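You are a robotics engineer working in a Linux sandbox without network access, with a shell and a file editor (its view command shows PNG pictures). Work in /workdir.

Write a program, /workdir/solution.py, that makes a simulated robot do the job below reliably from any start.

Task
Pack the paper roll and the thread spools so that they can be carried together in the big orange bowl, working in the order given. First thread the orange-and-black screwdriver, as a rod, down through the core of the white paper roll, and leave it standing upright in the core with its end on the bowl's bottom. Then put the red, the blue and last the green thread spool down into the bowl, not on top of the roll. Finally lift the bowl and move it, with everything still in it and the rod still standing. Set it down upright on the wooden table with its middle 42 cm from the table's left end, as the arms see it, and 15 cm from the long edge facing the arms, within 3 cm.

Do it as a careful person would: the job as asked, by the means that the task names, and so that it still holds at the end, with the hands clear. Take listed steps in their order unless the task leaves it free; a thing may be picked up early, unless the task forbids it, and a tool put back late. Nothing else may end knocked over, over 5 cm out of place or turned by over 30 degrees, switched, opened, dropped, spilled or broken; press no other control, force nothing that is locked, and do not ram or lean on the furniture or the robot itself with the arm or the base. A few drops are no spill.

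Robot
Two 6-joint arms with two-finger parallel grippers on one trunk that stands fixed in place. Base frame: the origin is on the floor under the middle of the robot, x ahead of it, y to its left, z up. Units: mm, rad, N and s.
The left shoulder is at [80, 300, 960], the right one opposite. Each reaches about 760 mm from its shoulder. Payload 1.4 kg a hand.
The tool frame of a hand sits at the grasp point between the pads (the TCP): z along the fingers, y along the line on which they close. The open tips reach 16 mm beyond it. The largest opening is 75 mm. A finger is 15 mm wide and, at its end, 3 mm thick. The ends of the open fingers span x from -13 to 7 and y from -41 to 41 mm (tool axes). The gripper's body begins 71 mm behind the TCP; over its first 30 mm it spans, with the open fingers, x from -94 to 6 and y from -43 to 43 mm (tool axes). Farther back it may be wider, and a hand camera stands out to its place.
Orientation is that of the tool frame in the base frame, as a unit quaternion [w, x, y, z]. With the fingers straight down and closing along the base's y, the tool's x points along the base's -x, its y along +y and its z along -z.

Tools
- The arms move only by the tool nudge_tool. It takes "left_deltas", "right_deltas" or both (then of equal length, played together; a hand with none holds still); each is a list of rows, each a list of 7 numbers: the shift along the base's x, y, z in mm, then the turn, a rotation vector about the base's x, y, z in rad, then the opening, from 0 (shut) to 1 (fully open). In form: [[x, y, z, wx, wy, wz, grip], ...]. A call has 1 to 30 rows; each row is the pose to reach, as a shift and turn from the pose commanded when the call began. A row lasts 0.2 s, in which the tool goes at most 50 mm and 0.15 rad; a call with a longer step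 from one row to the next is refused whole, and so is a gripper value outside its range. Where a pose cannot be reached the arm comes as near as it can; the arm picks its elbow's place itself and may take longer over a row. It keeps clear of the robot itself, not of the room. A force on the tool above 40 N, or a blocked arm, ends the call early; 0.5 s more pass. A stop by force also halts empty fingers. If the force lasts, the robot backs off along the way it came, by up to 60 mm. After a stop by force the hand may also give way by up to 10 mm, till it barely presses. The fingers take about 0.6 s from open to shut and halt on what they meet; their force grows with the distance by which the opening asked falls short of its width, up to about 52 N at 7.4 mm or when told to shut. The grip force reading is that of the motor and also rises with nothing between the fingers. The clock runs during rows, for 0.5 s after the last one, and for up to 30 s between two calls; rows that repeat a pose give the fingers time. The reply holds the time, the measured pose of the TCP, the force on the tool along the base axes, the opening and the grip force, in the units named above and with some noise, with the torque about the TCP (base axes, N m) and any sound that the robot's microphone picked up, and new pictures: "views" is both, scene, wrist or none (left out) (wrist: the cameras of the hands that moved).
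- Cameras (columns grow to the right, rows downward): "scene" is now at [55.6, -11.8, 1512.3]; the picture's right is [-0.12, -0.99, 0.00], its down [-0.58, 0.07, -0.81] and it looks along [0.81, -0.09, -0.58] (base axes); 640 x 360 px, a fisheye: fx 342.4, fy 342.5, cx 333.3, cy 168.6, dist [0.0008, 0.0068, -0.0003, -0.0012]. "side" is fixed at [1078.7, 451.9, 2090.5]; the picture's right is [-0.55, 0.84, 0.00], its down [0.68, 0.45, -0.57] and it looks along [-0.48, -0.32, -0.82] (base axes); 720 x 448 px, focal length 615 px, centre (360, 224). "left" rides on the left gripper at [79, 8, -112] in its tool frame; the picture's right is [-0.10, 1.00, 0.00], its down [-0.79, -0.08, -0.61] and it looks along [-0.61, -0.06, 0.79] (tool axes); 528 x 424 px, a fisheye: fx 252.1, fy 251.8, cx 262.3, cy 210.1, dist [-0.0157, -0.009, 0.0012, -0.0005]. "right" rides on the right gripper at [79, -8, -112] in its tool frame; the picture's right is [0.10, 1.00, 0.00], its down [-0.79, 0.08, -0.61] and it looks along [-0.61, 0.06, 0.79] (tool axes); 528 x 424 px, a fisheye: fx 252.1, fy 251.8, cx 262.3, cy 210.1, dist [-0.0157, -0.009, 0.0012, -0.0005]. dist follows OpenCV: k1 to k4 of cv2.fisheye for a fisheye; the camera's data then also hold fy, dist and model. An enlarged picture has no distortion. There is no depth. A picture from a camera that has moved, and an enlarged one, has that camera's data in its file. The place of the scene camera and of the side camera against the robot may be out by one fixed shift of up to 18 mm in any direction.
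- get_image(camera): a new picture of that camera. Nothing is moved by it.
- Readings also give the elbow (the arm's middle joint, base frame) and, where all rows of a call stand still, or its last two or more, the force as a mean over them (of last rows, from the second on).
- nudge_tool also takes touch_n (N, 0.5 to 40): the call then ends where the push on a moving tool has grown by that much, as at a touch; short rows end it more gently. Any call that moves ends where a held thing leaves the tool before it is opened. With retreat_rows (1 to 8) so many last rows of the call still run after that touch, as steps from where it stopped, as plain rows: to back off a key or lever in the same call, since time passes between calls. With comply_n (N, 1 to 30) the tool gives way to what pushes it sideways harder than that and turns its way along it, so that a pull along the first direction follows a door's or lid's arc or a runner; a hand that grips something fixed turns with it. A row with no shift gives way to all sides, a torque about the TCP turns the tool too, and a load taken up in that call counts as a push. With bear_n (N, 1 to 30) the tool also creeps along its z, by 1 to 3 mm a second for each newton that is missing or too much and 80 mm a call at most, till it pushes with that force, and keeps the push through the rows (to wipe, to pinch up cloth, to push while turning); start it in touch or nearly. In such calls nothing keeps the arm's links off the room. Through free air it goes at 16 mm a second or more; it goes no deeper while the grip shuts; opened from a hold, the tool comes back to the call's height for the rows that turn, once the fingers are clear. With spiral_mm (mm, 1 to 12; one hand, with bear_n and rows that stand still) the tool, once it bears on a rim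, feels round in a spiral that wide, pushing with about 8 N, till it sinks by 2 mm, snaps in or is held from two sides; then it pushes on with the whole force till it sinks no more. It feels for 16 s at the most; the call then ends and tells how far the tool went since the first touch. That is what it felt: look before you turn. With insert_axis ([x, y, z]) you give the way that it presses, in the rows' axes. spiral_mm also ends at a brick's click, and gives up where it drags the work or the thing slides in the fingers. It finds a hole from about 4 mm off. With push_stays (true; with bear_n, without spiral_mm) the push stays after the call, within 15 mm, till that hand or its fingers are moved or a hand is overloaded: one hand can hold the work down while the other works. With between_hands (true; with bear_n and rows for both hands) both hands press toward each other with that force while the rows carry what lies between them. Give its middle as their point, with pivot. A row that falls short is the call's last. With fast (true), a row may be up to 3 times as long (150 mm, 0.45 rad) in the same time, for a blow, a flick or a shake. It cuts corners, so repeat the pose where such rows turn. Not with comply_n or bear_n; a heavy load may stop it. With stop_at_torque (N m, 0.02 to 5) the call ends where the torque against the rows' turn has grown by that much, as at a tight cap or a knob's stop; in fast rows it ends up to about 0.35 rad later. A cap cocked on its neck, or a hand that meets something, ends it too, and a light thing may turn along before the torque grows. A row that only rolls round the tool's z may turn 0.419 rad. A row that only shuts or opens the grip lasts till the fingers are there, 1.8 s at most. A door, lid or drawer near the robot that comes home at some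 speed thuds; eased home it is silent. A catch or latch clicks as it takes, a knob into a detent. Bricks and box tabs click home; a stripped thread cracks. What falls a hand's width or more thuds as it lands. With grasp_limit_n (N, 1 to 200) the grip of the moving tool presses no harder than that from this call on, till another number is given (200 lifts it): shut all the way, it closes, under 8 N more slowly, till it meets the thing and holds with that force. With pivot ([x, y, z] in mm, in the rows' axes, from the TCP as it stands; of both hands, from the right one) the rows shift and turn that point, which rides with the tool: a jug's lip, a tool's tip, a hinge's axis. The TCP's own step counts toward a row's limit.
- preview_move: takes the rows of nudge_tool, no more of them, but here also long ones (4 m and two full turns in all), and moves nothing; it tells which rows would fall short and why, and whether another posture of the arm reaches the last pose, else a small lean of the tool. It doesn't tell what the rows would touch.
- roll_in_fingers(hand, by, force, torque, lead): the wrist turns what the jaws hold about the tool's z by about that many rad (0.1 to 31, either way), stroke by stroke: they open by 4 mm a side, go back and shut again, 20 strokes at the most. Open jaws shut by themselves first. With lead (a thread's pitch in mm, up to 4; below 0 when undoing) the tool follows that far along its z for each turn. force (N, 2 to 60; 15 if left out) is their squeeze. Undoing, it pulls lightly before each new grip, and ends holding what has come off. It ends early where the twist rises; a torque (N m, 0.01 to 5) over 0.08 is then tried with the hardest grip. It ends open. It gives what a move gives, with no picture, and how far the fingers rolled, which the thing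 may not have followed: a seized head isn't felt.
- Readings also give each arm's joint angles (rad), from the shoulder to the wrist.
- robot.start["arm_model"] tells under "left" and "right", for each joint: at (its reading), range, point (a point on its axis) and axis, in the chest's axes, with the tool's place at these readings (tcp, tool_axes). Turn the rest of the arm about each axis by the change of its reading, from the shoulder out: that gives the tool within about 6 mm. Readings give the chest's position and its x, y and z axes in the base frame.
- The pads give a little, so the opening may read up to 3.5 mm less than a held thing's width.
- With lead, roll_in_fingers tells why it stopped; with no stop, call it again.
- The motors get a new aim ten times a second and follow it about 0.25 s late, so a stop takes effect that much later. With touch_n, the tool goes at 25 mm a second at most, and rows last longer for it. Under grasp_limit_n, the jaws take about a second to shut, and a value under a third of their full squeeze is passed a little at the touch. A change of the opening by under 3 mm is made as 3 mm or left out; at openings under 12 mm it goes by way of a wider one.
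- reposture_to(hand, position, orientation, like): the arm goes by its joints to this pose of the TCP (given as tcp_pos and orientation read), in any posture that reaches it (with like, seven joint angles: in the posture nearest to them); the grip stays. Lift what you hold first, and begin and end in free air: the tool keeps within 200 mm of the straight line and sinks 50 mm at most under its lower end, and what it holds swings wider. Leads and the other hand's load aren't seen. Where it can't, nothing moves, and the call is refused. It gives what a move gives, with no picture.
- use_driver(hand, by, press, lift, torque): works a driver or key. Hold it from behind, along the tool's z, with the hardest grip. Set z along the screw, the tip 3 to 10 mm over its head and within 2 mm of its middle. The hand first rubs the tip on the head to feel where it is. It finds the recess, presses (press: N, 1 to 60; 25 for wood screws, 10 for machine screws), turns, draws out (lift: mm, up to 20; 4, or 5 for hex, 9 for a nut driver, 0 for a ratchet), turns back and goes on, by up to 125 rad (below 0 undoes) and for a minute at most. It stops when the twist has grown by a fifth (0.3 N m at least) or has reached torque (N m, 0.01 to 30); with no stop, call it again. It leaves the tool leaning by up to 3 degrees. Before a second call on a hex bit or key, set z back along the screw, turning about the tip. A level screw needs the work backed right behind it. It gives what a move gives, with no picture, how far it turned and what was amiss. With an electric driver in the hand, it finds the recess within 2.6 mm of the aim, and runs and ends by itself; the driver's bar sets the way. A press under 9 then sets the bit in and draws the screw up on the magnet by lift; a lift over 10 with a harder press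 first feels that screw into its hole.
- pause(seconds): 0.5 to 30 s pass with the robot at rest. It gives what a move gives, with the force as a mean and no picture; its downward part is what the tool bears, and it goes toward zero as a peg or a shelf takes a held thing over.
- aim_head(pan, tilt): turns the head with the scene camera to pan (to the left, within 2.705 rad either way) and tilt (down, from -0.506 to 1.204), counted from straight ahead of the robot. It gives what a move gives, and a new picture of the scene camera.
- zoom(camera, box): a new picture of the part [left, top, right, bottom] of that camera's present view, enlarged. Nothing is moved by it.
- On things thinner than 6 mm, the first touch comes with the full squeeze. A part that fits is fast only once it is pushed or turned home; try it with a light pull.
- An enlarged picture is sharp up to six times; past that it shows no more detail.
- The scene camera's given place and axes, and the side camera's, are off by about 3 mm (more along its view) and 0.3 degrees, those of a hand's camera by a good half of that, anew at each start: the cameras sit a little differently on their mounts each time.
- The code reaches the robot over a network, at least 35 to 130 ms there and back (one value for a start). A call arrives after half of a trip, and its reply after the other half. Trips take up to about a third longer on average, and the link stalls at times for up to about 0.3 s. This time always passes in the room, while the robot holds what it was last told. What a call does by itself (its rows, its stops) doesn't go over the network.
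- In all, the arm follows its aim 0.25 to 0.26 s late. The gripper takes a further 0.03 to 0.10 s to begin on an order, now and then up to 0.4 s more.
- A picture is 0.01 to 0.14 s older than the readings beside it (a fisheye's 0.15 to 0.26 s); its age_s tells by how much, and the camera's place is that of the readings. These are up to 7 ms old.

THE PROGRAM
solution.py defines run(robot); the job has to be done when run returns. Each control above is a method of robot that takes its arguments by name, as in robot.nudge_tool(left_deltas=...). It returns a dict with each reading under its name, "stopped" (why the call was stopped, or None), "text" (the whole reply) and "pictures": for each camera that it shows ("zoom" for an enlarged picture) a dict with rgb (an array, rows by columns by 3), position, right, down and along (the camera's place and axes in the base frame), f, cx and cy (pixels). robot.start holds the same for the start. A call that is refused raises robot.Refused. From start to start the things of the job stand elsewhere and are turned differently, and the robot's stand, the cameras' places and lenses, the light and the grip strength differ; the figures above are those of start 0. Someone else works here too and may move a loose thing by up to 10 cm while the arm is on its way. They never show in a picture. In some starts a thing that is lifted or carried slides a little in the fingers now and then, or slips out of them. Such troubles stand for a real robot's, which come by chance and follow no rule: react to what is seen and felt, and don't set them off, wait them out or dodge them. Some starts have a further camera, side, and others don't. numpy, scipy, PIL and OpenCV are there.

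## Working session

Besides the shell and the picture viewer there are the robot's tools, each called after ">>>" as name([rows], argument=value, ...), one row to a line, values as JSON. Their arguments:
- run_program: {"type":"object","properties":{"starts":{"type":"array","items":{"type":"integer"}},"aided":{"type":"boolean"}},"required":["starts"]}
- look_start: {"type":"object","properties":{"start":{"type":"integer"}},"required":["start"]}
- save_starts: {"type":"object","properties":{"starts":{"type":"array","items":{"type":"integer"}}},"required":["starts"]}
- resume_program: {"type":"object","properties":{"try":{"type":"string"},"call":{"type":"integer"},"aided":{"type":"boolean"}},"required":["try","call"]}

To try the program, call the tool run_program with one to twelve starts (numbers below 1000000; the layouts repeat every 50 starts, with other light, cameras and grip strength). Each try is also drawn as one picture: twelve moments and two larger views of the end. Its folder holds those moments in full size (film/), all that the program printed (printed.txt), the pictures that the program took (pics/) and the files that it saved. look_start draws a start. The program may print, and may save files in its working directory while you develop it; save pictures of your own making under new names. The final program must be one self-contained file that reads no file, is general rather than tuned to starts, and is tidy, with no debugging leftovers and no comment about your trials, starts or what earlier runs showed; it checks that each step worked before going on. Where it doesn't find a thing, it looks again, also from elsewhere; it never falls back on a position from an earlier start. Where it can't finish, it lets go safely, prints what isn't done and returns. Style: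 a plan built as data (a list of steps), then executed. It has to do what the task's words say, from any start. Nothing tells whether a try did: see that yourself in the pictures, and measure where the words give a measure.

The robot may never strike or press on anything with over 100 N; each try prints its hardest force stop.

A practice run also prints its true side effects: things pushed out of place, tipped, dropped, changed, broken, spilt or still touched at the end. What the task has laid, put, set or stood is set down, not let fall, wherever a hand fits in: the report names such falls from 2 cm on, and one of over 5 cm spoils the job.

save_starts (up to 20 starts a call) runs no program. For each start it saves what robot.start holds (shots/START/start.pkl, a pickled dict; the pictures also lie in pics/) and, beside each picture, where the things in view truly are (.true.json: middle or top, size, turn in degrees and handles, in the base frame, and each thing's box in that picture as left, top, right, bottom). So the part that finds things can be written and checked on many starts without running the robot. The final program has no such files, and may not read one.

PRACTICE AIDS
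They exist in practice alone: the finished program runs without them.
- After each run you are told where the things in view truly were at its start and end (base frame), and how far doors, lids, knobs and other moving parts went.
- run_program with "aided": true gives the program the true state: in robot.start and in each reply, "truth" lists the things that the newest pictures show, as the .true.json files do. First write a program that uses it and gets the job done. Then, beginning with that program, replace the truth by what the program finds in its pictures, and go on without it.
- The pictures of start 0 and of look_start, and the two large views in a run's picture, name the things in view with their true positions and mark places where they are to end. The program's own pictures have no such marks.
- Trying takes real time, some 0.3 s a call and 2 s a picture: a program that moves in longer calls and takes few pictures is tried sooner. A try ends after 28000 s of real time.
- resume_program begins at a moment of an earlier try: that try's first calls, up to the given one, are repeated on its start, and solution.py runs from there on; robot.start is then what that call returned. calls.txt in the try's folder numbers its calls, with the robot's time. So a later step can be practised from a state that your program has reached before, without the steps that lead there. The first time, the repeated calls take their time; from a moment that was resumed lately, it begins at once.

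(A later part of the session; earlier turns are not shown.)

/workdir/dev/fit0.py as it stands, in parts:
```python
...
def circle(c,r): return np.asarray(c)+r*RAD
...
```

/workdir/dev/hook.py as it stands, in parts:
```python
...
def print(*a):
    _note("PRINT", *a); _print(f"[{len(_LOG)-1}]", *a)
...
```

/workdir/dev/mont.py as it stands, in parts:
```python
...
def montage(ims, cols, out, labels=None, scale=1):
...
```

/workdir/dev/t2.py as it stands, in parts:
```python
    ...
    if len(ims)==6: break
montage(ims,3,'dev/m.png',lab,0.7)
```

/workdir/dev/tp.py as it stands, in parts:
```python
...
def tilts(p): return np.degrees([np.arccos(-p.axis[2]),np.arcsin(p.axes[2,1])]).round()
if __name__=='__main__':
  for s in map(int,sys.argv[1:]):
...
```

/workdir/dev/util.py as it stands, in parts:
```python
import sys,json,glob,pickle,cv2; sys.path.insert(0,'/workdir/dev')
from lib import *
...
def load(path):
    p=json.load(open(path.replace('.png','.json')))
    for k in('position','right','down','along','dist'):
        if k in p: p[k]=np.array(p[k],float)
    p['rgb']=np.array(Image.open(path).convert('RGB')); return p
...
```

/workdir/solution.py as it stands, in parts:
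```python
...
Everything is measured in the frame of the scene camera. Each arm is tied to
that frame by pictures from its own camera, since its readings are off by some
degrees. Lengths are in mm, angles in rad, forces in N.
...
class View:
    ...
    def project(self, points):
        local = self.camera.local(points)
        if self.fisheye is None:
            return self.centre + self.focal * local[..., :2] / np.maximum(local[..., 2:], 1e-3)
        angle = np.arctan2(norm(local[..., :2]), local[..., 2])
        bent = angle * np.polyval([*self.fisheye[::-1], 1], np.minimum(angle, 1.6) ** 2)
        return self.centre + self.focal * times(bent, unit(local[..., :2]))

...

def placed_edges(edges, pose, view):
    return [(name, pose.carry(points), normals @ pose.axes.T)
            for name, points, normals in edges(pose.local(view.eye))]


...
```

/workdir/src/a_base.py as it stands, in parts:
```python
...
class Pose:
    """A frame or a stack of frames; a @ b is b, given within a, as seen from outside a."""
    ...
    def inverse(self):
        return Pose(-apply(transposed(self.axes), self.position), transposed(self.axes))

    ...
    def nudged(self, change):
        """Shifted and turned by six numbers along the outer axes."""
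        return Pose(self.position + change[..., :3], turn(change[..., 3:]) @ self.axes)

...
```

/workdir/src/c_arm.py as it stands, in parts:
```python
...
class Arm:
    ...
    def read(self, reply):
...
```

```bash
cd /workdir; wc -l src/*.py; cut -c1-170 runs/007_start0/trace.txt | sed -n '1,175p' | grep -v 'fit roll_edges'
```

```text
  216 src/a_base.py
  408 src/b_vision.py
  153 src/c_arm.py
  287 src/d_scene.py
  405 src/e_job.py
 1469 total
[1] survey>straight>play    l:8 p[ 306.2  300.2 1020.4] F[-1.  -0.9 -1.3] w75.0  
[2] survey>through>play    l:12 p[ 246.3  532.4 1063.9] F[ 0.1 -2.2 -2.5] w75.0  
[3] survey>straight>play    r:9 p[ 307.  -300.  1022.6] F[ 1.4  0.4 -0.9] w75.0  
[4] survey>through>play    r:12 p[ 244.5 -530.1 1062.5] F[-1.2  3.3 -1.8] w75.0  
[5] survey>find_bowl>aim_head aim_head    
[5]    fit edges 0.94 moved [-1.4 19.9 -0.4] at [503.6   9.9 899.6]
[6] survey>find_bowl>picture zoom scene   
[6]    fit edges 0.74 moved [-2.5 -1.   3.8] at [501.    8.9 903.4]
[6]    fit edges 0.74 moved [ 0.1 -0.1 -0.1] at [501.1   8.8 903.4]
[7] survey>aim_head aim_head    
[8] survey>look_around>find_bowl>picture zoom scene   
[8]    fit edges 0.72 moved [ 0.  -0.1  0. ] at [501.2   8.7 903.4]
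[8]    fit edges 0.72 moved [ 0. -0.  0.] at [501.2   8.7 903.4]
[9] survey>look_around>outlooks>picture zoom scene   
[9]    fit rod_edges 0.30 moved [18.2 16.6  0.1] at [638.6 512.6 918.9]
[9]    fit rod_edges 0.17 moved [-0.5  6.4  0. ] at [388.9 502.4 918.9]
[9]    fit rod_edges 0.09 moved [ 3.  -5.6 -0. ] at [596.4 211.4 918.8]
[10] survey>look_around>outlooks>picture zoom scene   
[10]    fit rod_edges 0.61 moved [-11.1   7.1  -0.2] at [ 573.2 -207.9  918.6]
[11] survey>look_from>travel>through>play    l:19 p[ 372.5   95.3 1151.5] F[-2.8  2.8 -4.2] w75.0  
[12] survey>sight_bowl>picture get_image left   
[12]    fit edges 0.77 moved [ 4.8 -6.4 -2. ] at [501.2   8.7 903.3]
[13] survey>look_from>travel>through>play    l:18 p[ 332.7   48.4 1120.6] F[ 1.1 -1.1  1.6] w75.0  
[14] survey>sight_bowl>picture get_image left   
[14]    fit edges 0.84 moved [ 4.8 -0.3  3.5] at [501.3   8.7 903.3]
[15] survey>look_from>travel>through>play    l:12 p[ 371.9  161.7 1081.9] F[2.7 0.1 1.6] w75.0  
[16] survey>sight_bowl>picture get_image left   
[16]    fit edges 0.82 moved [-0.5 -2.8 -6.5] at [501.3   8.6 903.1]
[17] survey>look_from>travel>through>play    l:27 p[ 364.2  114.3 1113.5] F[ 1.2  0.9 -1.9] w75.0  
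[18] survey>sight_bowl>picture get_image left   
[18]    fit edges 0.81 moved [-0.1 -0.7  3.8] at [501.    8.8 903.4]
[19] survey>travel>through>play    l:30 p[ 258.8  522.8 1065.3] F[-1.  -3.3 -3.5] w75.0  
[20] survey>travel>through>play    l:4 p[ 245.   533.9 1064.3] F[-1.8 -2.7 -3.1] w75.0  
[21] survey>look_from>travel>through>play    r:20 p[ 374.9  -84.2 1151.1] F[-2.8 -2.  -5.2] w75.0  
[22] survey>sight_bowl>picture get_image right   
[22]    fit edges 0.92 moved [10.5 -0.9 -3.4] at [501.2   8.7 903.3]
[23] survey>look_from>travel>through>play    r:18 p[ 387.6 -154.6 1079.6] F[2.1 1.  2.3] w75.0  
[24] survey>sight_bowl>picture get_image right   
[24]    fit edges 0.93 moved [-0.1  1.5 -1.8] at [501.2   8.7 903.3]
[25] survey>look_from>travel>through>play    r:12 p[ 331.6  -48.6 1116.6] F[-1.1 -3.1 -3.9] w75.0  
[26] survey>sight_bowl>picture get_image right   
[26]    fit edges 0.94 moved [ 2.3 -2.   0.8] at [501.2   8.7 903.4]
[27] survey>look_from>travel>through>play    r:26 p[ 381.   -65.4 1151.9] F[-2.3  0.1 -3.4] w75.0  
[28] survey>sight_bowl>picture get_image right   
[28]    fit edges 0.94 moved [ 1.6 -4.7  1.3] at [501.2   8.5 903.4]
[29] survey>travel>through>play    r:20 p[ 248.6 -534.5 1063. ] F[ 1.  -0.6  1.7] w75.0  
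[30] thread_rod>look_around>find_bowl>picture zoom scene   
[30]    fit edges 0.72 moved [ 0.  0. -0.] at [501.2   8.7 903.4]
[30]    fit edges 0.72 moved [ 0. -0.  0.] at [501.2   8.7 903.4]
[31] thread_rod>look_around>outlooks>picture zoom scene   
[31]    fit rod_edges 0.29 moved [17.9 16.5  0.1] at [638.3 512.5 918.9]
[31]    fit rod_edges 0.14 moved [-0.9  5.8  0. ] at [388.5 501.8 918.9]
[31]    fit rod_edges 0.15 moved [-3.7 -7.4 -0. ] at [589.7 209.6 918.8]
[32] thread_rod>look_around>outlooks>picture zoom scene   
[32]    fit rod_edges 0.64 moved [-10.6   7.2  -0.2] at [ 573.8 -207.8  918.6]
[33] thread_rod>take>travel>through>play    r:18 p[ 569.9 -211.   981.4] F[-5.  -1.6 -1.4] w56.0  
[34] thread_rod>take>picture zoom right   
[34]    fit rod_edges 0.55 moved [ 0.5  0.1 -2.8] at [ 574.5 -207.5  918.5]
[35] thread_rod>take>straight>play    r:4 p[ 574.3 -208.7  945.7] F[-5.3 -0.3 -0.4] w56.0  
[36] thread_rod>take>picture zoom right   
[36]    fit rod_edges 0.55 moved [ 0.5 -0.  -0.7] at [ 574.8 -207.5  918.4]
[37] thread_rod>take>straight>play    r:3 p[ 572.8 -207.5  928.4] F[-6.9 -0.6 -1.6] w56.0  
[38] thread_rod>take>exactly>straight>play    r:3 p[ 574.9 -208.   918.7] F[5.9 2.6 4. ] w56.0  
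[39] thread_rod>take>exactly>straight>play    r:2 p[ 574.7 -208.3  918.4] F[2.  1.5 3.2] w56.0  
[40] thread_rod>take>exactly>straight>play    r:2 p[ 574.6 -207.7  918.3] F[-0.5 -0.3  3.7] w56.0  
[41] thread_rod>take>fingers    r:2 p[ 574.6 -208.4  918.2] F[0.8 0.8 3.3] w32.7  
[42] thread_rod>take>straight>play    r:6 p[ 571.5 -208.1  963.9] F[-6.1 -1.9 -4.1] w32.7  
[43] thread_rod>lay_down>travel>through>play    r:17 p[ 459.5 -255.8  973. ] F[6.1 2.2 0.4] w32.7  
[44] thread_rod>lay_down>set_down>exactly>straight>play    r:7 p[ 454.8 -264.2  928.7] F[5.9 2.2 0.4] w32.7  
[45] thread_rod>lay_down>set_down>exactly>straight>play    r:2 p[ 457.1 -261.9  928.1] F[ 2.4  1.3 -0.7] w32.7  
[46] thread_rod>lay_down>set_down>straight>play    r:8 p[ 457.5 -260.8  918.3] F[3.3 0.5 0.6] w32.7  
[47] thread_rod>lay_down>fingers    r:2 p[ 459.2 -260.7  918.6] F[ 1.8 -0.1  0.7] w55.7  
[48] thread_rod>lay_down>straight>play    r:6 p[ 457.2 -261.3  976.5] F[-1.2 -0.7 -2.2] w55.7  
[49] thread_rod>look_around>park>travel>through>play    r:14 p[ 247.7 -532.4 1062.7] F[ 2.  -2.7  1.8] w55.7  
[50] thread_rod>look_around>find_bowl>picture zoom scene   
[50]    fit edges 0.74 moved [-0.  0. -0.] at [501.2   8.7 903.4]
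[50]    fit edges 0.72 moved [ 0. -0.  0.] at [501.2   8.7 903.4]
[51] thread_rod>look_around>outlooks>picture zoom scene   
[51]    fit rod_edges 0.30 moved [18.2 16.6  0.1] at [638.5 512.6 918.9]
[51]    fit rod_edges 0.15 moved [-0.7  4.2 -0. ] at [388.7 500.2 918.9]
[51]    fit rod_edges 0.17 moved [ 4.5 -2.2 -0. ] at [597.9 214.8 918.8]
[52] thread_rod>look_around>outlooks>picture zoom scene   
[52]    fit rod_edges 0.68 moved [-4.7  5.8  0. ] at [ 456.6 -257.2  918.9]
[53] thread_rod>take>travel>through>play    r:14 p[ 454.  -256.8  978.5] F[-6.4  0.8 -2.1] w55.7  
[54] thread_rod>take>picture zoom right   
[54]    fit rod_edges 0.65 moved [-3.2 -1.9 -2.4] at [ 455.3 -258.   918.7]
[55] thread_rod>take>straight>play    r:4 p[ 458.9 -255.9  943.5] F[-0.6 -0.4  1.3] w55.7  
[56] thread_rod>take>picture zoom right   
[56]    fit rod_edges 0.65 moved [-0.1  0.4 -0.2] at [ 455.3 -257.7  918.6]
[57] thread_rod>take>straight>play    r:3 p[ 457.3 -255.6  926.5] F[0.  0.1 1.3] w55.7  
[58] thread_rod>take>exactly>straight>play    r:4 p[ 455.8 -255.3  914.9] F[ 2.9 -0.9  3.1] w55.5  
[59] thread_rod>take>exactly>straight>play    r:2 p[ 455.9 -255.1  914.7] F[ 2.6 -0.6  4.1] w55.5  
[60] thread_rod>take>exactly>straight>play    r:2 p[ 455.9 -254.8  914.5] F[ 2.8 -1.1  3.6] w55.5  
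[61] thread_rod>take>fingers    r:2 p[ 455.1 -254.5  914.3] F[ 0.6 -1.1  4. ] w32.5  
[62] thread_rod>take>straight>play    r:6 p[ 455.2 -258.   957.3] F[-0.7  0.  -3.7] w32.5  
[63] thread_rod>insert_rod>travel>through>play    r:30 p[ 514.   -20.9 1196. ] F[ -8.2  -6.1 -10.4] w32.5  
[64] thread_rod>insert_rod>travel>through>play    r:3 p[ 499.2    5.4 1194.6] F[-3.4 -4.5 -5.5] w32.5  
[65] thread_rod>insert_rod>find_bowl>picture zoom scene   
[65]    fit edges 0.72 moved [-0.2  0.1 -0. ] at [501.    8.8 903.4]
[65]    fit edges 0.72 moved [-0.  0. -0.] at [501.    8.9 903.4]
[66] thread_rod>insert_rod>look_from>travel>through>play    l:20 p[ 348.5  108.5 1126. ] F[1.8 0.1 2.7] w75.0  
[67] thread_rod>insert_rod>measure_held_rod>picture zoom scene   
[68] thread_rod>insert_rod>measure_held_rod>sight_bowl>picture get_image left   
[68]    fit edges 0.85 moved [ 1.7 -1.5 -0.2] at [501.2   8.7 903.3]
[68]    fit rod_edges 0.23 moved [-1.7  3.  -2.2] at [ 497.7   10.7 1203.4]
[68]    fit rod_edges 0.45 moved [ 2.9  1.3 -5.4] at [ 502.3    8.9 1200.2]
[69] thread_rod>insert_rod>exactly>straight>play    r:2 p[ 501.9    9.1 1184.6] F[5.5 3.7 3.8] w32.5  
[70] thread_rod>insert_rod>exactly>straight>play    r:3 p[ 498.9    7.3 1196. ] F[ 1.6  1.2 -2. ] w32.5  
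[71] thread_rod>insert_rod>exactly>straight>play    r:2 p[ 498.6    7.2 1197.8] F[ 0.5 -0.7 -3.2] w32.5  
[72] thread_rod>insert_rod>straight>play    r:7 p[ 497.     4.  1168.3] F[7.1 5.9 6.1] w32.5  
[73] thread_rod>insert_rod>straight>play    r:7 p[ 500.2    8.4 1132.7] F[3.7 3.1 2.6] w32.5  
[74] thread_rod>insert_rod>straight>play    r:7 p[ 500.2    7.4 1099.2] F[2.4 3.8 1.8] w32.5  
[75] thread_rod>insert_rod>set_down>exactly>straight>play    r:4 p[ 501.     6.5 1078.6] F[2.5 3.3 0.5] w32.5  
[76] thread_rod>insert_rod>set_down>exactly>straight>play    r:2 p[ 500.2    7.6 1078.4] F[5.2 3.8 1.8] w32.5  
[77] thread_rod>insert_rod>set_down>exactly>straight>play    r:2 p[ 500.3    7.5 1077.3] F[ 1.4  0.8 -0.1] w32.5  
[78] thread_rod>insert_rod>set_down>straight>play    r:12 p[ 503.3    8.4 1063.2] F[-1.8 -0.4 -0.7] w32.5  
[79] thread_rod>insert_rod>fingers    r:2 p[ 503.3    8.3 1063.5] F[-0.3  0.6  0. ] w75.0  
[80] thread_rod>insert_rod>straight>play    r:7 p[ 444.1  -22.8 1080.3] F[3.9 2.3 1.6] w75.0  
[81] thread_rod>check_rod>park>travel>through>play    l:20 p[ 246.8  533.  1061.6] F[-1.3 -2.8 -1.8] w75.0  
[82] thread_rod>check_rod>park>travel>through>play    r:23 p[ 242.3 -536.3 1057.9] F[ 1.   1.1 -0.6] w75.0  
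[83] thread_rod>check_rod>find_bowl>picture zoom scene   
[83]    fit edges 0.67 moved [ 0.1  0.  -0. ] at [501.1   8.9 903.4]
[83]    fit edges 0.68 moved [ 0.  -0.2  0. ] at [501.1   8.7 903.4]
[84] pack_spool>look_around>find_bowl>picture zoom scene   
[84]    fit edges 0.68 moved [-0. -0.  0.] at [501.1   8.7 903.4]
[84]    fit edges 0.68 moved [ 0. -0.  0.] at [501.1   8.7 903.4]
[85] pack_spool>look_around>outlooks>picture zoom scene   
[86] pack_spool>take>travel>through>play    l:14 p[ 586.6  426.7 1004.8] F[-5.3 -1.3 -1.5] w56.0  
[87] pack_spool>take>picture zoom left   
[87]    fit spool_edges 0.75 moved [-6.  -2.2 -1.9] at [584.2 430.  925.2]
[88] pack_spool>take>straight>play    l:4 p[586.2 425.6 957.9] F[6.9 2.8 2.7] w56.0  
[89] pack_spool>take>picture zoom left   
[89]    fit spool_edges 0.83 moved [-0.6 -1.6  1.6] at [583.9 429.1 925.4]
[90] pack_spool>take>straight>play    l:2 p[583.7 422.  953.6] F[6.3 3.4 1.8] w56.0  
[91] pack_spool>take>exactly>straight>play    l:3 p[584.  420.8 942.7] F[6.7 2.7 1.4] w56.0  
[92] pack_spool>take>exactly>straight>play    l:2 p[584.1 421.1 942.2] F[5.1 1.9 1.5] w56.0  
[93] pack_spool>take>exactly>straight>play    l:2 p[583.8 421.8 942.2] F[-0.7 -0.6 -1.2] w56.0  
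[94] pack_spool>take>fingers    l:2 p[584.4 422.  943.9] F[2.7 1.4 0.3] w28.3  
[95] pack_spool>take>straight>play    l:6 p[ 583.5  421.7 1009.8] F[-6.3 -1.6 -2.8] w28.3  
[96] pack_spool>travel>through>play    l:17 p[ 434.8  -10.6 1072. ] F[ 4.2 -3.7  3.7] w28.3  
[97] pack_spool>find_bowl>picture zoom scene   
[97]    fit edges 0.35 moved [ 0.2 -0.   0. ] at [501.3   8.7 903.4]
[98] pack_spool>find_bowl>aim_head aim_head    
[98]    fit edges 0.44 moved [47.2 14.6 -0. ] at [502.2   9.6 903.4]
[99] pack_spool>find_bowl>picture zoom scene   
[99]    fit edges 0.36 moved [-0.8 -0.9  0. ] at [501.4   8.7 903.4]
[99]    fit edges 0.12 moved [  2.1 -30.7   0. ] at [ 612.1 -630.7  903.4]
[100] pack_spool>find_bowl>aim_head aim_head    
[100]    fit edges 0.42 moved [53.3 12.8  0. ] at [503.3  12.8 903.4]
[101] pack_spool>find_bowl>picture zoom scene   
[101]    fit edges 0.36 moved [-0.5 -1.9 -0. ] at [502.8  10.8 903.4]
[101]    fit edges 0.23 moved [-35.2  16.4  -0. ] at [ 859.8 -338.6  903.4]
[102] pack_spool>find_bowl>aim_head aim_head    
[102]    fit edges 0.51 moved [35.3 17.5  0. ] at [500.3   7.5 903.4]
[103] pack_spool>find_bowl>picture zoom scene   
[103]    fit edges 0.41 moved [-1.6 -0.  -0. ] at [498.7   7.5 903.4]
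[103]    fit edges 0.40 moved [ 0. -0.  0.] at [498.7   7.5 903.4]
[104] pack_spool>sight_bowl>picture get_image left   
[104]    fit edges 0.67 moved [-0.8  2.1  3.2] at [498.6   7.5 903.5]
[105] pack_spool>exactly>straight>play    l:5 p[ 430.2  -11.3 1034.3] F[-0.8 -0.3  0.2] w28.3  
[106] pack_spool>exactly>straight>play    l:2 p[ 431.3  -11.8 1028.7] F[-4.2  5.  -3.4] w28.3  
[107] pack_spool>set_down>exactly>straight>play    l:6 p[430.5 -11.1 984.1] F[ 3.9 -4.7  2.2] w28.1  
[108] pack_spool>set_down>exactly>straight>play    l:3 p[430.9 -12.5 989.5] F[-0.6 -0.2 -1.6] w28.1  
[109] pack_spool>set_down>exactly>straight>play    l:2 p[431.  -12.6 994. ] F[-0.1 -0.3 -1.6] w28.1  
[110] pack_spool>set_down>straight>play    l:8 p[431.4 -12.5 992.1] F[ 3.3 -3.3  1.6] w28.1 stopped in row 4 (left hand): the force on the tool changed by as much as was 
[110] PRINT put the red spool into the bowl: the move was stopped: stopped in row 4 (left hand): the force on the tool changed by as much as was asked; the commanded pose
[111] pack_spool>travel>through>play    l:7 p[ 428.1  -10.3 1082.2] F[-3.7  5.6 -3.9] w28.1  
```

View /workdir/runs/007_start0/film.png

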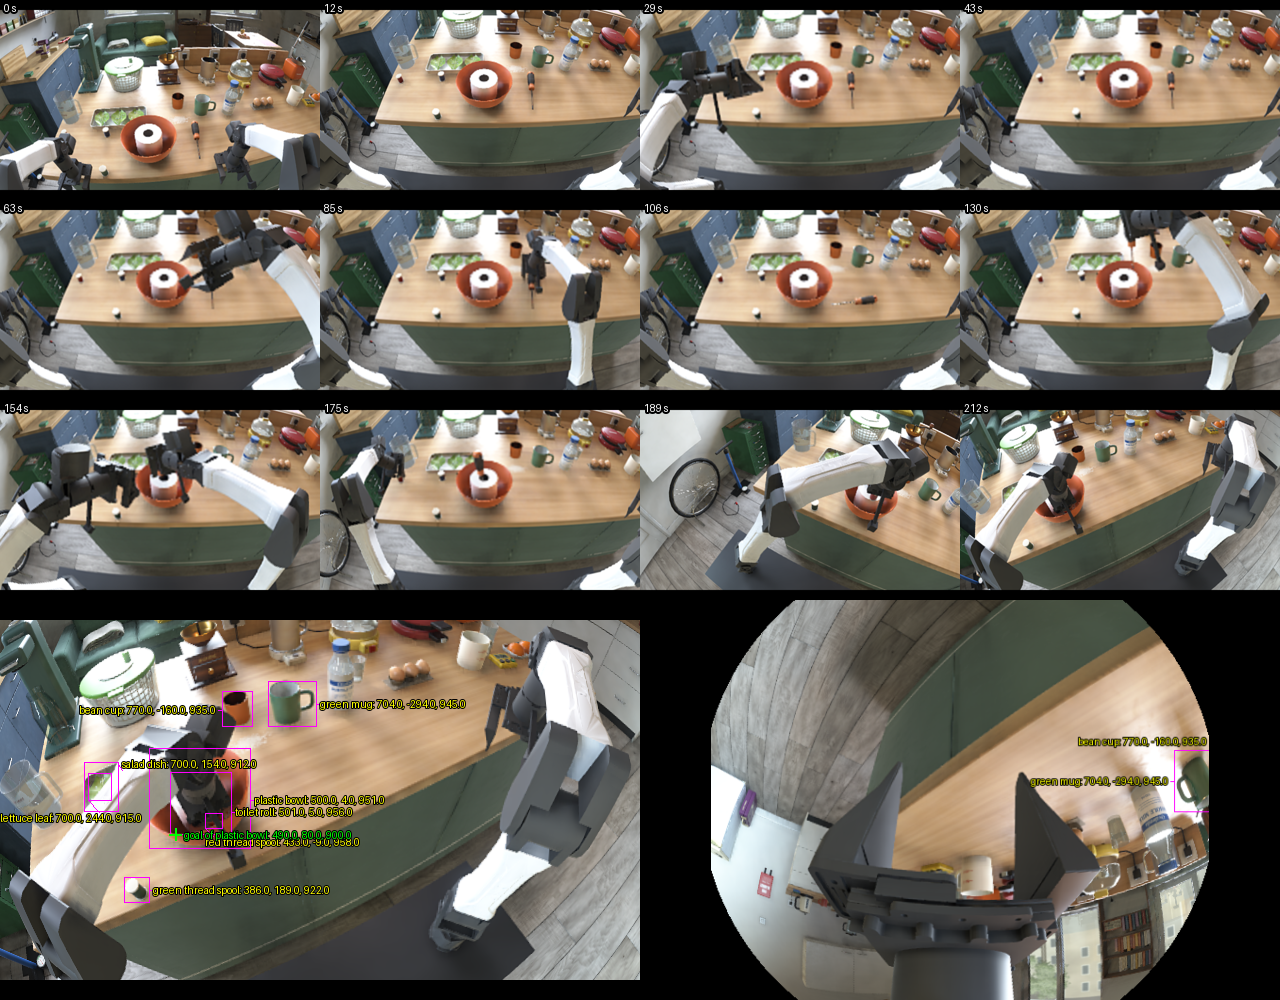

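```bash
cd /workdir; cat > dev/ctl.py <<'E'
import sys,pickle
exec(''.join(open(f'src/{f}.py').read() for f in ('a_base','b_vision','c_arm')))
np.set_printoptions(precision=1,suppress=True,linewidth=200)
L=pickle.load(open(sys.argv[1]+'/log.pkl','rb')); h=sys.argv[2]; lo,hi=map(int,sys.argv[3:5])
base=np.array([60,300 if h=='left' else -300,960.])
def P(r): w,x,y,z=r[h+'_orientation']; return Pose(r[h+'_tcp_pos'],Rotation.from_quat([x,y,z,w]).as_matrix())
m=P(L[0][2]); cmd=m
for i,(n,kw,r) in enumerate(L[1:],1):
    if h+'_tcp_pos' not in r: continue
    d=np.array(kw[h+'_deltas'][-1][:6]) if h+'_deltas' in kw else np.zeros(6)
    cmd=cmd.nudged(d); m1=P(r)
    if lo<=i<=hi: print(i,len(kw.get(h+'_deltas',[])),'d',d[:3],'err',m1.position-m.position-d[:3],'meas-cmd',m1.position-cmd.position,'dq',np.degrees(inverse(base,m1)-inverse(base,cmd)),'F',np.array(r[h+'_wrist_force']))
    m=m1
E
python3 dev/ctl.py runs/007_start0 right 33 82;python3 dev/ctl.py runs/007_start0 left 86 111
```

```text
33 18 d [324.  324.6 -82.8] err [-2.7 -1.1  1.2] meas-cmd [-0.6 -1.1  2.8] dq [-0.2 -0.2 -0.3  0.4  0.4  0.1] F [-5.  -1.6 -1.4]
35 4 d [  3.4   3.1 -37.2] err [ 1.  -0.8  1.5] meas-cmd [ 0.4 -1.9  4.3] dq [-0.1 -1.   1.  -0.7 -0.4 -0.3] F [-5.3 -0.3 -0.4]
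37 3 d [ -0.5   0.7 -16.1] err [-1.   0.5 -1.2] meas-cmd [-0.7 -1.4  3.1] dq [-0.  -0.8  0.8 -0.3 -0.4 -0.1] F [-6.9 -0.6 -1.6]
38 3 d [  1.   -0.5 -12.8] err [ 1.1 -0.   3.1] meas-cmd [ 0.5 -1.4  6.2] dq [-0.  -0.6 -0.2  0.3 -0.4  0. ] F [5.9 2.6 4. ]
39 2 d [-1.1  0.  -3.1] err [ 0.9 -0.3  2.8] meas-cmd [ 1.4 -1.8  9. ] dq [-0.  -1.1  0.1 -0.1 -0.5  0.1] F [2.  1.5 3.2]
40 2 d [-0.9  0.3 -2.8] err [0.8 0.3 2.7] meas-cmd [ 2.2 -1.5 11.8] dq [ 0.  -1.5  0.4 -0.5 -0.7  0.2] F [-0.5 -0.3  3.7]
41 2 d [0. 0. 0.] err [ 0.  -0.7 -0.1] meas-cmd [ 2.2 -2.2 11.7] dq [-0.  -1.5  0.4 -0.5 -0.8  0.2] F [0.8 0.8 3.3]
42 6 d [ 0.2  0.1 60.1] err [ -3.3   0.2 -14.4] meas-cmd [-1.1 -1.9 -2.8] dq [-0.2  0.3  0.   0.3  0.1  0.2] F [-6.1 -1.9 -4.1]
43 17 d [-114.2  -52.5   12.5] err [ 2.2  4.8 -3.4] meas-cmd [ 1.   2.9 -6.1] dq [ 0.3  1.  -0.1 -0.2  0.1  0.4] F [6.1 2.2 0.4]
44 7 d [ -2.4  -4.9 -44.6] err [-2.3 -3.5  0.3] meas-cmd [-1.3 -0.6 -5.8] dq [ 0.   1.  -0.2  0.4 -0.2  0.1] F [5.9 2.2 0.4]
45 2 d [ 2.3  3.5 -0.3] err [-0.  -1.2 -0.3] meas-cmd [-1.4 -1.9 -6.1] dq [-0.1  0.8  0.2  0.1 -0.3 -0. ] F [ 2.4  1.3 -0.7]
46 8 d [ -0.    1.2 -13.7] err [ 0.4 -0.1  3.9] meas-cmd [-0.9 -2.  -2.2] dq [-0.1  0.3  0.1  0.1 -0.4 -0.1] F [3.3 0.5 0.6]
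47 2 d [0. 0. 0.] err [1.7 0.1 0.3] meas-cmd [ 0.8 -1.9 -1.9] dq [-0.1  0.4 -0.1 -0.1 -0.4 -0.2] F [ 1.8 -0.1  0.7]
48 6 d [-0.7 -0.  60. ] err [-1.3 -0.6 -2.1] meas-cmd [-0.6 -2.4 -4. ] dq [-0.1  0.3  0.5 -0.2 -0.4 -0.2] F [-1.2 -0.7 -2.2]
49 14 d [-211.2 -273.1   83.5] err [1.7 2.  2.7] meas-cmd [ 1.2 -0.5 -1.3] dq [ 0.3  0.8 -0.6  0.5 -0.5 -0.4] F [ 2.  -2.7  1.8]
53 14 d [211.  277.2 -88.4] err [-4.7 -1.6  4.2] meas-cmd [-3.5 -2.1  2.9] dq [-0.2 -1.2  1.  -0.2 -0.5  0.2] F [-6.4  0.8 -2.1]
55 4 d [  2.    0.3 -37.6] err [2.9 0.6 2.6] meas-cmd [-0.6 -1.5  5.5] dq [ 0.  -1.  -0.   0.2 -0.7  0.1] F [-0.6 -0.4  1.3]
57 3 d [ -3.   -0.2 -16.6] err [ 1.4  0.5 -0.4] meas-cmd [ 0.8 -1.   5.1] dq [ 0.  -0.6 -0.6  0.5 -0.5  0.1] F [0.  0.1 1.3]
58 4 d [ -1.5  -0.4 -13.6] err [-0.   0.7  2. ] meas-cmd [ 0.7 -0.3  7.1] dq [ 0.  -0.6 -0.7  0.8 -0.1  0. ] F [ 2.9 -0.9  3.1]
59 2 d [ 0.  -0.7 -2. ] err [0.1 0.9 1.8] meas-cmd [0.8 0.7 8.9] dq [-0.1 -0.8 -0.7  0.9  0.6 -0. ] F [ 2.6 -0.6  4.1]
60 2 d [-0.1 -0.9 -1.8] err [0.1 1.2 1.6] meas-cmd [ 0.9  1.9 10.6] dq [-0.2 -0.9 -0.6  0.9  1.3  0.1] F [ 2.8 -1.1  3.6]
61 2 d [0. 0. 0.] err [-0.8  0.3 -0.2] meas-cmd [ 0.1  2.2 10.4] dq [-0.2 -1.2 -0.1  0.6  1.4 -0. ] F [ 0.6 -1.1  4. ]
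62 6 d [ 0.5 -0.1 60. ] err [ -0.4  -3.4 -17. ] meas-cmd [-0.3 -1.2 -6.6] dq [-0.1  0.4  0.8 -0.8 -0.2 -0.1] F [-0.7  0.  -3.7]
63 30 d [ 59.8 238.6 235. ] err [-1.  -1.5  3.7] meas-cmd [-1.2 -2.8 -2.9] dq [-0.2  0.7 -1.5  2.   0.3  0.3] F [ -8.2  -6.1 -10.4]
64 3 d [-14.   26.7  -0.1] err [-0.8 -0.4 -1.3] meas-cmd [-2.  -3.1 -4.2] dq [-0.2  0.3 -0.6  1.7  0.4  0.3] F [-3.4 -4.5 -5.5]
66 0 d [0. 0. 0.] err [-0.1  0.1  0. ] meas-cmd [-2.1 -3.  -4.2] dq [-0.2  0.3 -0.6  1.8  0.4  0.4] F [ 1.6 -0.5 -0.3]
69 2 d [-1.2  0.5  3. ] err [  4.    3.1 -13. ] meas-cmd [  1.9   0.1 -17.2] dq [-0.3  1.6 -0.5  1.9  0.9  0.5] F [5.5 3.7 3.8]
70 3 d [-4.  -3.1 13. ] err [ 1.   1.3 -1.6] meas-cmd [  2.9   1.4 -18.7] dq [-0.3  1.5  0.1  1.3  0.7  0.4] F [ 1.6  1.2 -2. ]
71 2 d [-1.  -1.3  1.6] err [0.7 1.2 0.2] meas-cmd [  3.6   2.6 -18.5] dq [-0.1  1.6  0.2  1.   0.3  0.1] F [ 0.5 -0.7 -3.2]
72 7 d [  1.4  -0.2 -35.1] err [-3.  -3.   5.6] meas-cmd [  0.6  -0.4 -12.9] dq [-0.   1.  -0.   1.3 -0.1  0. ] F [7.1 5.9 6.1]
73 7 d [  4.    3.4 -35.6] err [-0.8  1.  -0. ] meas-cmd [ -0.2   0.5 -12.9] dq [ 0.1  1.  -0.1  1.2 -0.1  0.1] F [3.7 3.1 2.6]
74 7 d [  1.1  -0.9 -34.9] err [-1.1 -0.1  1.4] meas-cmd [ -1.3   0.5 -11.5] dq [ 0.2  0.9 -0.1  1.3 -0.1  0.2] F [2.4 3.8 1.8]
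75 4 d [  0.5  -0.2 -22.3] err [ 0.3 -0.7  1.7] meas-cmd [-1.  -0.2 -9.8] dq [ 0.1  0.9 -0.3  1.3 -0.2  0.2] F [2.5 3.3 0.5]
76 2 d [-0.3  0.7 -1.7] err [-0.5  0.4  1.5] meas-cmd [-1.5  0.2 -8.4] dq [ 0.1  0.7 -0.2  1.2 -0.1 -0.1] F [5.2 3.8 1.8]
77 2 d [ 0.5 -0.4 -1.5] err [-0.4  0.3  0.4] meas-cmd [-1.9  0.5 -8. ] dq [ 0.2  0.6 -0.1  1.  -0.1 -0.1] F [ 1.4  0.8 -0.1]
78 12 d [  0.3  -0.4 -20.4] err [2.7 1.3 6.3] meas-cmd [ 0.9  1.8 -1.7] dq [ 0.1  0.5 -0.3  0.   0.  -0.1] F [-1.8 -0.4 -0.7]
79 2 d [0. 0. 0.] err [ 0.  -0.1  0.3] meas-cmd [ 0.9  1.7 -1.4] dq [ 0.1  0.4 -0.2 -0.1 -0.1 -0.2] F [-0.3  0.6  0. ]
80 7 d [-62.6 -31.   15.6] err [ 3.4 -0.1  1.2] meas-cmd [ 4.2  1.7 -0.2] dq [-0.4  0.8 -0.6 -0.4  0.7  0.4] F [3.9 2.3 1.6]
81 0 d [0. 0. 0.] err [-0.2  0.  -0.1] meas-cmd [ 4.   1.7 -0.3] dq [-0.3  0.9 -0.8 -0.1  0.6  0.3] F [3.8 1.3 1.9]
82 23 d [-197.9 -511.6  -20.2] err [-3.7 -1.9 -2.1] meas-cmd [ 0.4 -0.3 -2.5] dq [ 0.2  0.3  0.2 -0.1 -0.4 -0.2] F [ 1.   1.1 -0.6]
86 14 d [ 343.6 -107.2  -60.9] err [-3.9  0.7  3.9] meas-cmd [-3.   0.6  3.9] dq [ 0.  -0.9  0.7  0.1  0.5  0.2] F [-5.3 -1.3 -1.5]
88 4 d [ -2.5  -3.  -37.2] err [ 2.1  1.9 -9.7] meas-cmd [-0.9  2.5 -5.8] dq [ 0.2  0.7 -0.2  0.2  0.4  0. ] F [6.9 2.8 2.7]
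90 2 d [-2.5 -3.4 -2.4] err [-0.  -0.2 -1.9] meas-cmd [-0.9  2.3 -7.7] dq [ 0.2  0.9 -0.1  0.1  0.1 -0.1] F [6.3 3.4 1.8]
91 3 d [ -0.    0.2 -12.1] err [ 0.3 -1.4  1.2] meas-cmd [-0.6  0.8 -6.5] dq [ 0.1  0.8 -0.2  0.2  0.  -0.1] F [6.7 2.7 1.4]
92 2 d [-0.3  1.4 -1.2] err [ 0.4 -1.1  0.7] meas-cmd [-0.2 -0.3 -5.9] dq [-0.1  0.7 -0.2  0.2  0.1 -0.2] F [5.1 1.9 1.5]
93 2 d [-0.4  1.1 -0.7] err [ 0.1 -0.4  0.7] meas-cmd [-0.1 -0.7 -5.2] dq [-0.1  0.7 -0.3  0.4  0.1  0. ] F [-0.7 -0.6 -1.2]
94 2 d [0. 0. 0.] err [0.6 0.2 1.7] meas-cmd [ 0.5 -0.5 -3.5] dq [-0.1  0.7 -0.5  0.3  0.1  0.1] F [2.7 1.4 0.3]
95 6 d [ 0.1  0.  60.1] err [-1.  -0.3  5.8] meas-cmd [-0.5 -0.9  2.3] dq [-0.1 -0.6  0.7 -0.4  0.1  0. ] F [-6.3 -1.6 -2.8]
96 17 d [-149.8 -432.5   65. ] err [ 1.1  0.2 -2.8] meas-cmd [ 0.7 -0.7 -0.5] dq [ 0.2  0.7 -1.2  0.7 -0.7 -0.2] F [ 4.2 -3.7  3.7]
98 0 d [0. 0. 0.] err [-0.1  0.  -0.2] meas-cmd [ 0.6 -0.7 -0.7] dq [ 0.2  0.6 -1.1  0.6 -0.7 -0.2] F [ 2.5 -2.2  1.9]
100 0 d [0. 0. 0.] err [0. 0. 0.] meas-cmd [ 0.6 -0.7 -0.7] dq [ 0.2  0.6 -1.1  0.6 -0.7 -0.2] F [ 1.4 -2.6  1.1]
102 0 d [0. 0. 0.] err [-0.1  0.  -0.1] meas-cmd [ 0.5 -0.7 -0.8] dq [ 0.2  0.6 -1.1  0.7 -0.6 -0. ] F [ 2.1 -1.7  1.5]
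105 5 d [ -3.5  -1.2 -42.4] err [-0.9  0.5  5. ] meas-cmd [-0.4 -0.2  4.2] dq [-0.1 -0.3 -0.4  0.2  0.1 -0.4] F [-0.8 -0.3  0.2]
106 2 d [ 0.9 -0.5 -5. ] err [ 0.2  0.  -0.6] meas-cmd [-0.2 -0.1  3.5] dq [-0.1  0.  -0.8  0.4  0.2 -0.2] F [-4.2  5.  -3.4]
107 6 d [ -0.3   0.  -35.6] err [-0.5  0.7 -9. ] meas-cmd [-0.7  0.5 -5.5] dq [-0.1  1.  -0.6  0.8  0.2 -0.2] F [ 3.9 -4.7  2.2]
108 3 d [ 0.5 -0.7  9. ] err [-0.1 -0.7 -3.6] meas-cmd [-0.9 -0.2 -9.1] dq [-0.2  1.   0.3  0.1  0.2 -0. ] F [-0.6 -0.2 -1.6]
109 2 d [0.1 0.7 3.6] err [-0.  -0.8  0.9] meas-cmd [-0.9 -1.  -8.2] dq [-0.2  1.  -0.1  0.3  0.   0.1] F [-0.1 -0.3 -1.6]
110 8 d [  0.    0.8 -12.9] err [ 0.4 -0.7 11. ] meas-cmd [-0.5 -1.7  2.8] dq [-0.2  1.6 -3.4  2.8 -0.1  0.2] F [ 3.3 -3.3  1.6]
111 7 d [-0.9  1.1 85.6] err [-2.4  1.1  4.5] meas-cmd [-2.9 -0.6  7.2] dq [-0.3  0.3 -2.1  1.8  0.1  0.5] F [-3.7  5.6 -3.9]
```

```bash
cd /workdir; cat > dev/band.py <<'E'
import sys,pickle
exec(''.join(open(f'src/{f}.py').read() for f in ('a_base','b_vision','c_arm')))
np.set_printoptions(precision=2,suppress=True,linewidth=200)
for run in sys.argv[1:]:
  L=pickle.load(open(run+'/log.pkl','rb'))
  for h in('left','right'):
    base=np.array([60,300 if h=='left' else -300,960.])
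    def P(r): w,x,y,z=r[h+'_orientation']; return Pose(r[h+'_tcp_pos'],Rotation.from_quat([x,y,z,w]).as_matrix())
    m=P(L[0][2]); cmd=m; E=[];D=[]
    for i,(n,kw,r) in enumerate(L[1:],1):
        if h+'_deltas' not in kw: continue
        if r.get('stopped') or 'refused' in r or 'reach' in r['text']: break
        d=np.array(kw[h+'_deltas'])[:,:6]; qs=inverse(base,cmd.nudged(np.r_[np.zeros((1,6)),d])); cmd=cmd.nudged(d[-1]); m1=P(r)
        # length of the last monotone run of the command
        dq=np.diff(qs,axis=0); run_=np.zeros(6)
        for j in range(6):
            v=dq[::-1,j]; v=v[abs(v)>1e-7]
            if len(v): k=np.argmax(np.sign(v)!=np.sign(v[0])) or len(v); run_[j]=v[:k].sum()
        moved=inverse(base,m1)-inverse(base,m)
        E.append(np.degrees(inverse(base,m1)-qs[-1])); D.append(np.degrees(run_)*(abs(moved)>0.004)*(r[h+'_grip_width']>34)); m=m1
    E=np.array(E);D=np.array(D); out=[]
    for j in range(6):
        p=E[D[:,j]>2.2,j]; n=E[D[:,j]<-2.2,j]
        out.append(f'{(np.mean(n)-np.mean(p))/2:.2f}~{np.sqrt((np.var(n)+np.var(p))/2):.2f}c{(np.mean(n)+np.mean(p))/2:+.1f}' if len(p) and len(n) else '-')
    print(run,h[0],len(E),'  '.join(out))
E
python3 dev/band.py runs/007_start*; grep -n 'PRINT' -B4 runs/007_start5/trace.txt | cut -c1-200 | head -30; grep 'rod_edges' runs/007_start5/trace.txt | head -20
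```

```text
runs/007_start0 l 24 0.25~0.15c-0.1  0.47~0.25c+0.1  0.33~0.15c+0.1  0.28~0.15c+0.0  0.42~0.26c+0.1  0.25~0.15c-0.1
runs/007_start0 r 45 0.24~0.13c-0.0  0.58~0.29c-0.0  0.37~0.42c+0.1  0.28~0.36c-0.0  0.46~0.13c+0.1  0.25~0.21c+0.0
runs/007_start5 l 9 0.12~0.20c-0.1  0.39~0.19c+0.1  0.41~0.19c-0.1  0.40~0.27c+0.2  0.24~0.17c-0.0  0.46~0.15c-0.0
runs/007_start5 r 27 0.14~0.13c+0.1  0.30~0.16c+0.1  0.44~0.31c-0.1  0.39~0.26c+0.1  0.30~0.17c-0.0  0.33~0.17c-0.1
51-[30] thread_rod>look_around>outlooks>picture zoom scene   
52-[30]    fit rod_edges 0.26 moved [22.4 15.4  0.1] at [670.  466.4 916.7]
53-[30]    fit rod_edges 0.30 moved [ 9.7 12.   0. ] at [444.3 463.  916.6]
54-[30]    fit rod_edges 0.38 moved [17.3 10.   0. ] at [634.9 209.  916.7]
55:[30] PRINT stand the screwdriver in the roll's core: the screwdriver can't be taken where it lies
--
97-[57] thread_rod>insert_rod>set_down>exactly>straight>play    r:4 p[ 502.8  -62.3 1072.6] F[3.  3.7 1.7] w31.5  
98-[58] thread_rod>insert_rod>set_down>exactly>straight>play    r:2 p[ 501.4  -62.6 1072.3] F[-0.2  0.1 -2.9] w31.5  
99-[59] thread_rod>insert_rod>set_down>exactly>straight>play    r:2 p[ 502.3  -62.2 1075.7] F[-0.8 -1.4 -3.5] w31.5  
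100-[60] thread_rod>insert_rod>set_down>straight>play    r:12 p[ 500.9  -62.6 1061.8] F[-2.6 -1.1 -2.1] w31.5 stopped in row 9 (right hand): the force on the tool changed by as much as was asked; the 
101:[60] PRINT stand the screwdriver in the roll's core: the move was stopped: stopped in row 9 (right hand): the force on the tool changed by as much as was asked; the commanded pose now lies on the 
102:[60] PRINT Not done: stand the screwdriver in the roll's core; put the red spool into the bowl; put the blue spool into the bowl; put the green spool into the bowl; carry the bowl to its place
[9]    fit rod_edges 0.26 moved [18.8 15.3  0.1] at [666.4 466.3 916.7]
[9]    fit rod_edges 0.23 moved [3.9 9.4 0.1] at [447.5 463.4 916.7]
[9]    fit rod_edges 0.33 moved [17.3 13.5  0. ] at [526.9 467.5 916.7]
[30]    fit rod_edges 0.26 moved [22.4 15.4  0.1] at [670.  466.4 916.7]
[30]    fit rod_edges 0.30 moved [ 9.7 12.   0. ] at [444.3 463.  916.6]
[30]    fit rod_edges 0.38 moved [17.3 10.   0. ] at [634.9 209.  916.7]
[32]    fit rod_edges 0.27 moved [19.5 15.4  0.1] at [673.1 466.4 916.7]
[32]    fit rod_edges 0.30 moved [ 9.9 12.   0. ] at [444.5 463.  916.6]
[32]    fit rod_edges 0.26 moved [ 6.3 13.5  0. ] at [533.9 467.5 916.7]
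[33]    fit rod_edges 0.45 moved [ 2.2  4.9 -0. ] at [ 418.8 -258.1  916.6]
[36]    fit rod_edges 0.62 moved [ 2.3 -2.7  0.7] at [ 419.7 -259.5  916.6]
[38]    fit rod_edges 0.58 moved [ 2.  -4.7 -2.1] at [ 421.3 -262.6  916.4]
[50]    fit rod_edges 0.29 moved [-0.   1.7 -0.3] at [ 502.   -53.7 1207.6]
[50]    fit rod_edges 0.52 moved [ 2.5 -0.4 -2. ] at [ 504.6  -54.1 1205.6]
```

```bash
cd /workdir; cat > dev/replay.py <<'E'
import sys,pickle,cv2,numpy as np,io,contextlib,types
sys.path.insert(0,'/workdir/dev'); from mont import montage
def unpack(r):
    r=dict(r)
    if r.get('pictures'): r['pictures']={k:{**p,'rgb':cv2.imdecode(p['rgb'],1)} for k,p in r['pictures'].items()}
    return r
class End(BaseException): pass
class Fake:
    class Refused(Exception): pass
    def __init__(s,L,stop=None): s.L=L; s.i=0; s.start=unpack(L[0][2]); s.stop=stop
    def __getattr__(s,name):
        def f(**kw):
            s.i+=1
            if s.i>=len(s.L) or s.L[s.i][0]!=name or (s.stop and s.i>s.stop): raise End()
            if 'refused' in s.L[s.i][2]: raise Fake.Refused(s.L[s.i][2]['refused'])
            return unpack(s.L[s.i][2])
        return f
def replay(run,src=None,stop=None):
    L=pickle.load(open(run+'/log.pkl','rb')); M=types.ModuleType('sol'); sys.modules['sol']=M; G=M.__dict__
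    exec(compile(open(src or run+'/solution.py').read(),'sol','exec'),G); G['_KEEP']=True
    init=G['Job'].__init__
    def keep(self,r): init(self,r); G['JOB']=self
    G['Job'].__init__=keep
    try:
        with contextlib.redirect_stdout(io.StringIO()): G['run'](Fake(L,stop))
    except End: pass
    return G,L
def overlay(G,fit,size=420,crop=True):
    i,edges,v0,p0,v1,p1,su=fit
    im=(255*(np.clip(v1.rgb,0,255)/255)**0.7).astype(np.uint8)
    if getattr(v1,'hidden',None) is not None: im[v1.hidden>0]=im[v1.hidden>0]*0.7+np.array([0,0,70])
    P=[np.concatenate([v.project(e[1]) for e in G['placed_edges'](edges,p,v)]) for v,p in((v0,p0),(v1,p1))]
    o=np.zeros(2); side=max(im.shape[:2])
    if crop:
        A=np.clip(np.concatenate(P),0,v1.size); c=(A.min(0)+A.max(0))/2; side=min((A.max(0)-A.min(0)).max()*1.25+30,side); o=c-side/2
    k=size/side; im=cv2.warpAffine(im,np.array([[k,0,-o[0]*k+(k-1)/2],[0,k,-o[1]*k+(k-1)/2]]),(size,size))
    for pts,col in zip(P,((255,0,255),(0,255,0))):
        for p in pts: cv2.circle(im,tuple(np.clip((p-o)*k,-9,9999).astype(int)),1,col,-1)
    return im
if __name__=='__main__':
    ids=[int(a) for a in sys.argv[2:]]; G,L=replay(sys.argv[1],stop=max(ids)+1)
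    F=[f for f in G['_FITS'] if f[0] in ids and f[1].__name__!='roll_edges']
    montage([overlay(G,f) for f in F],3,'dev/m.png',[f'{f[0]} {f[6]:.2f}' for f in F])
E
python3 dev/replay.py runs/007_start0 36 56 68 89 104
```

```text
(no output)
```

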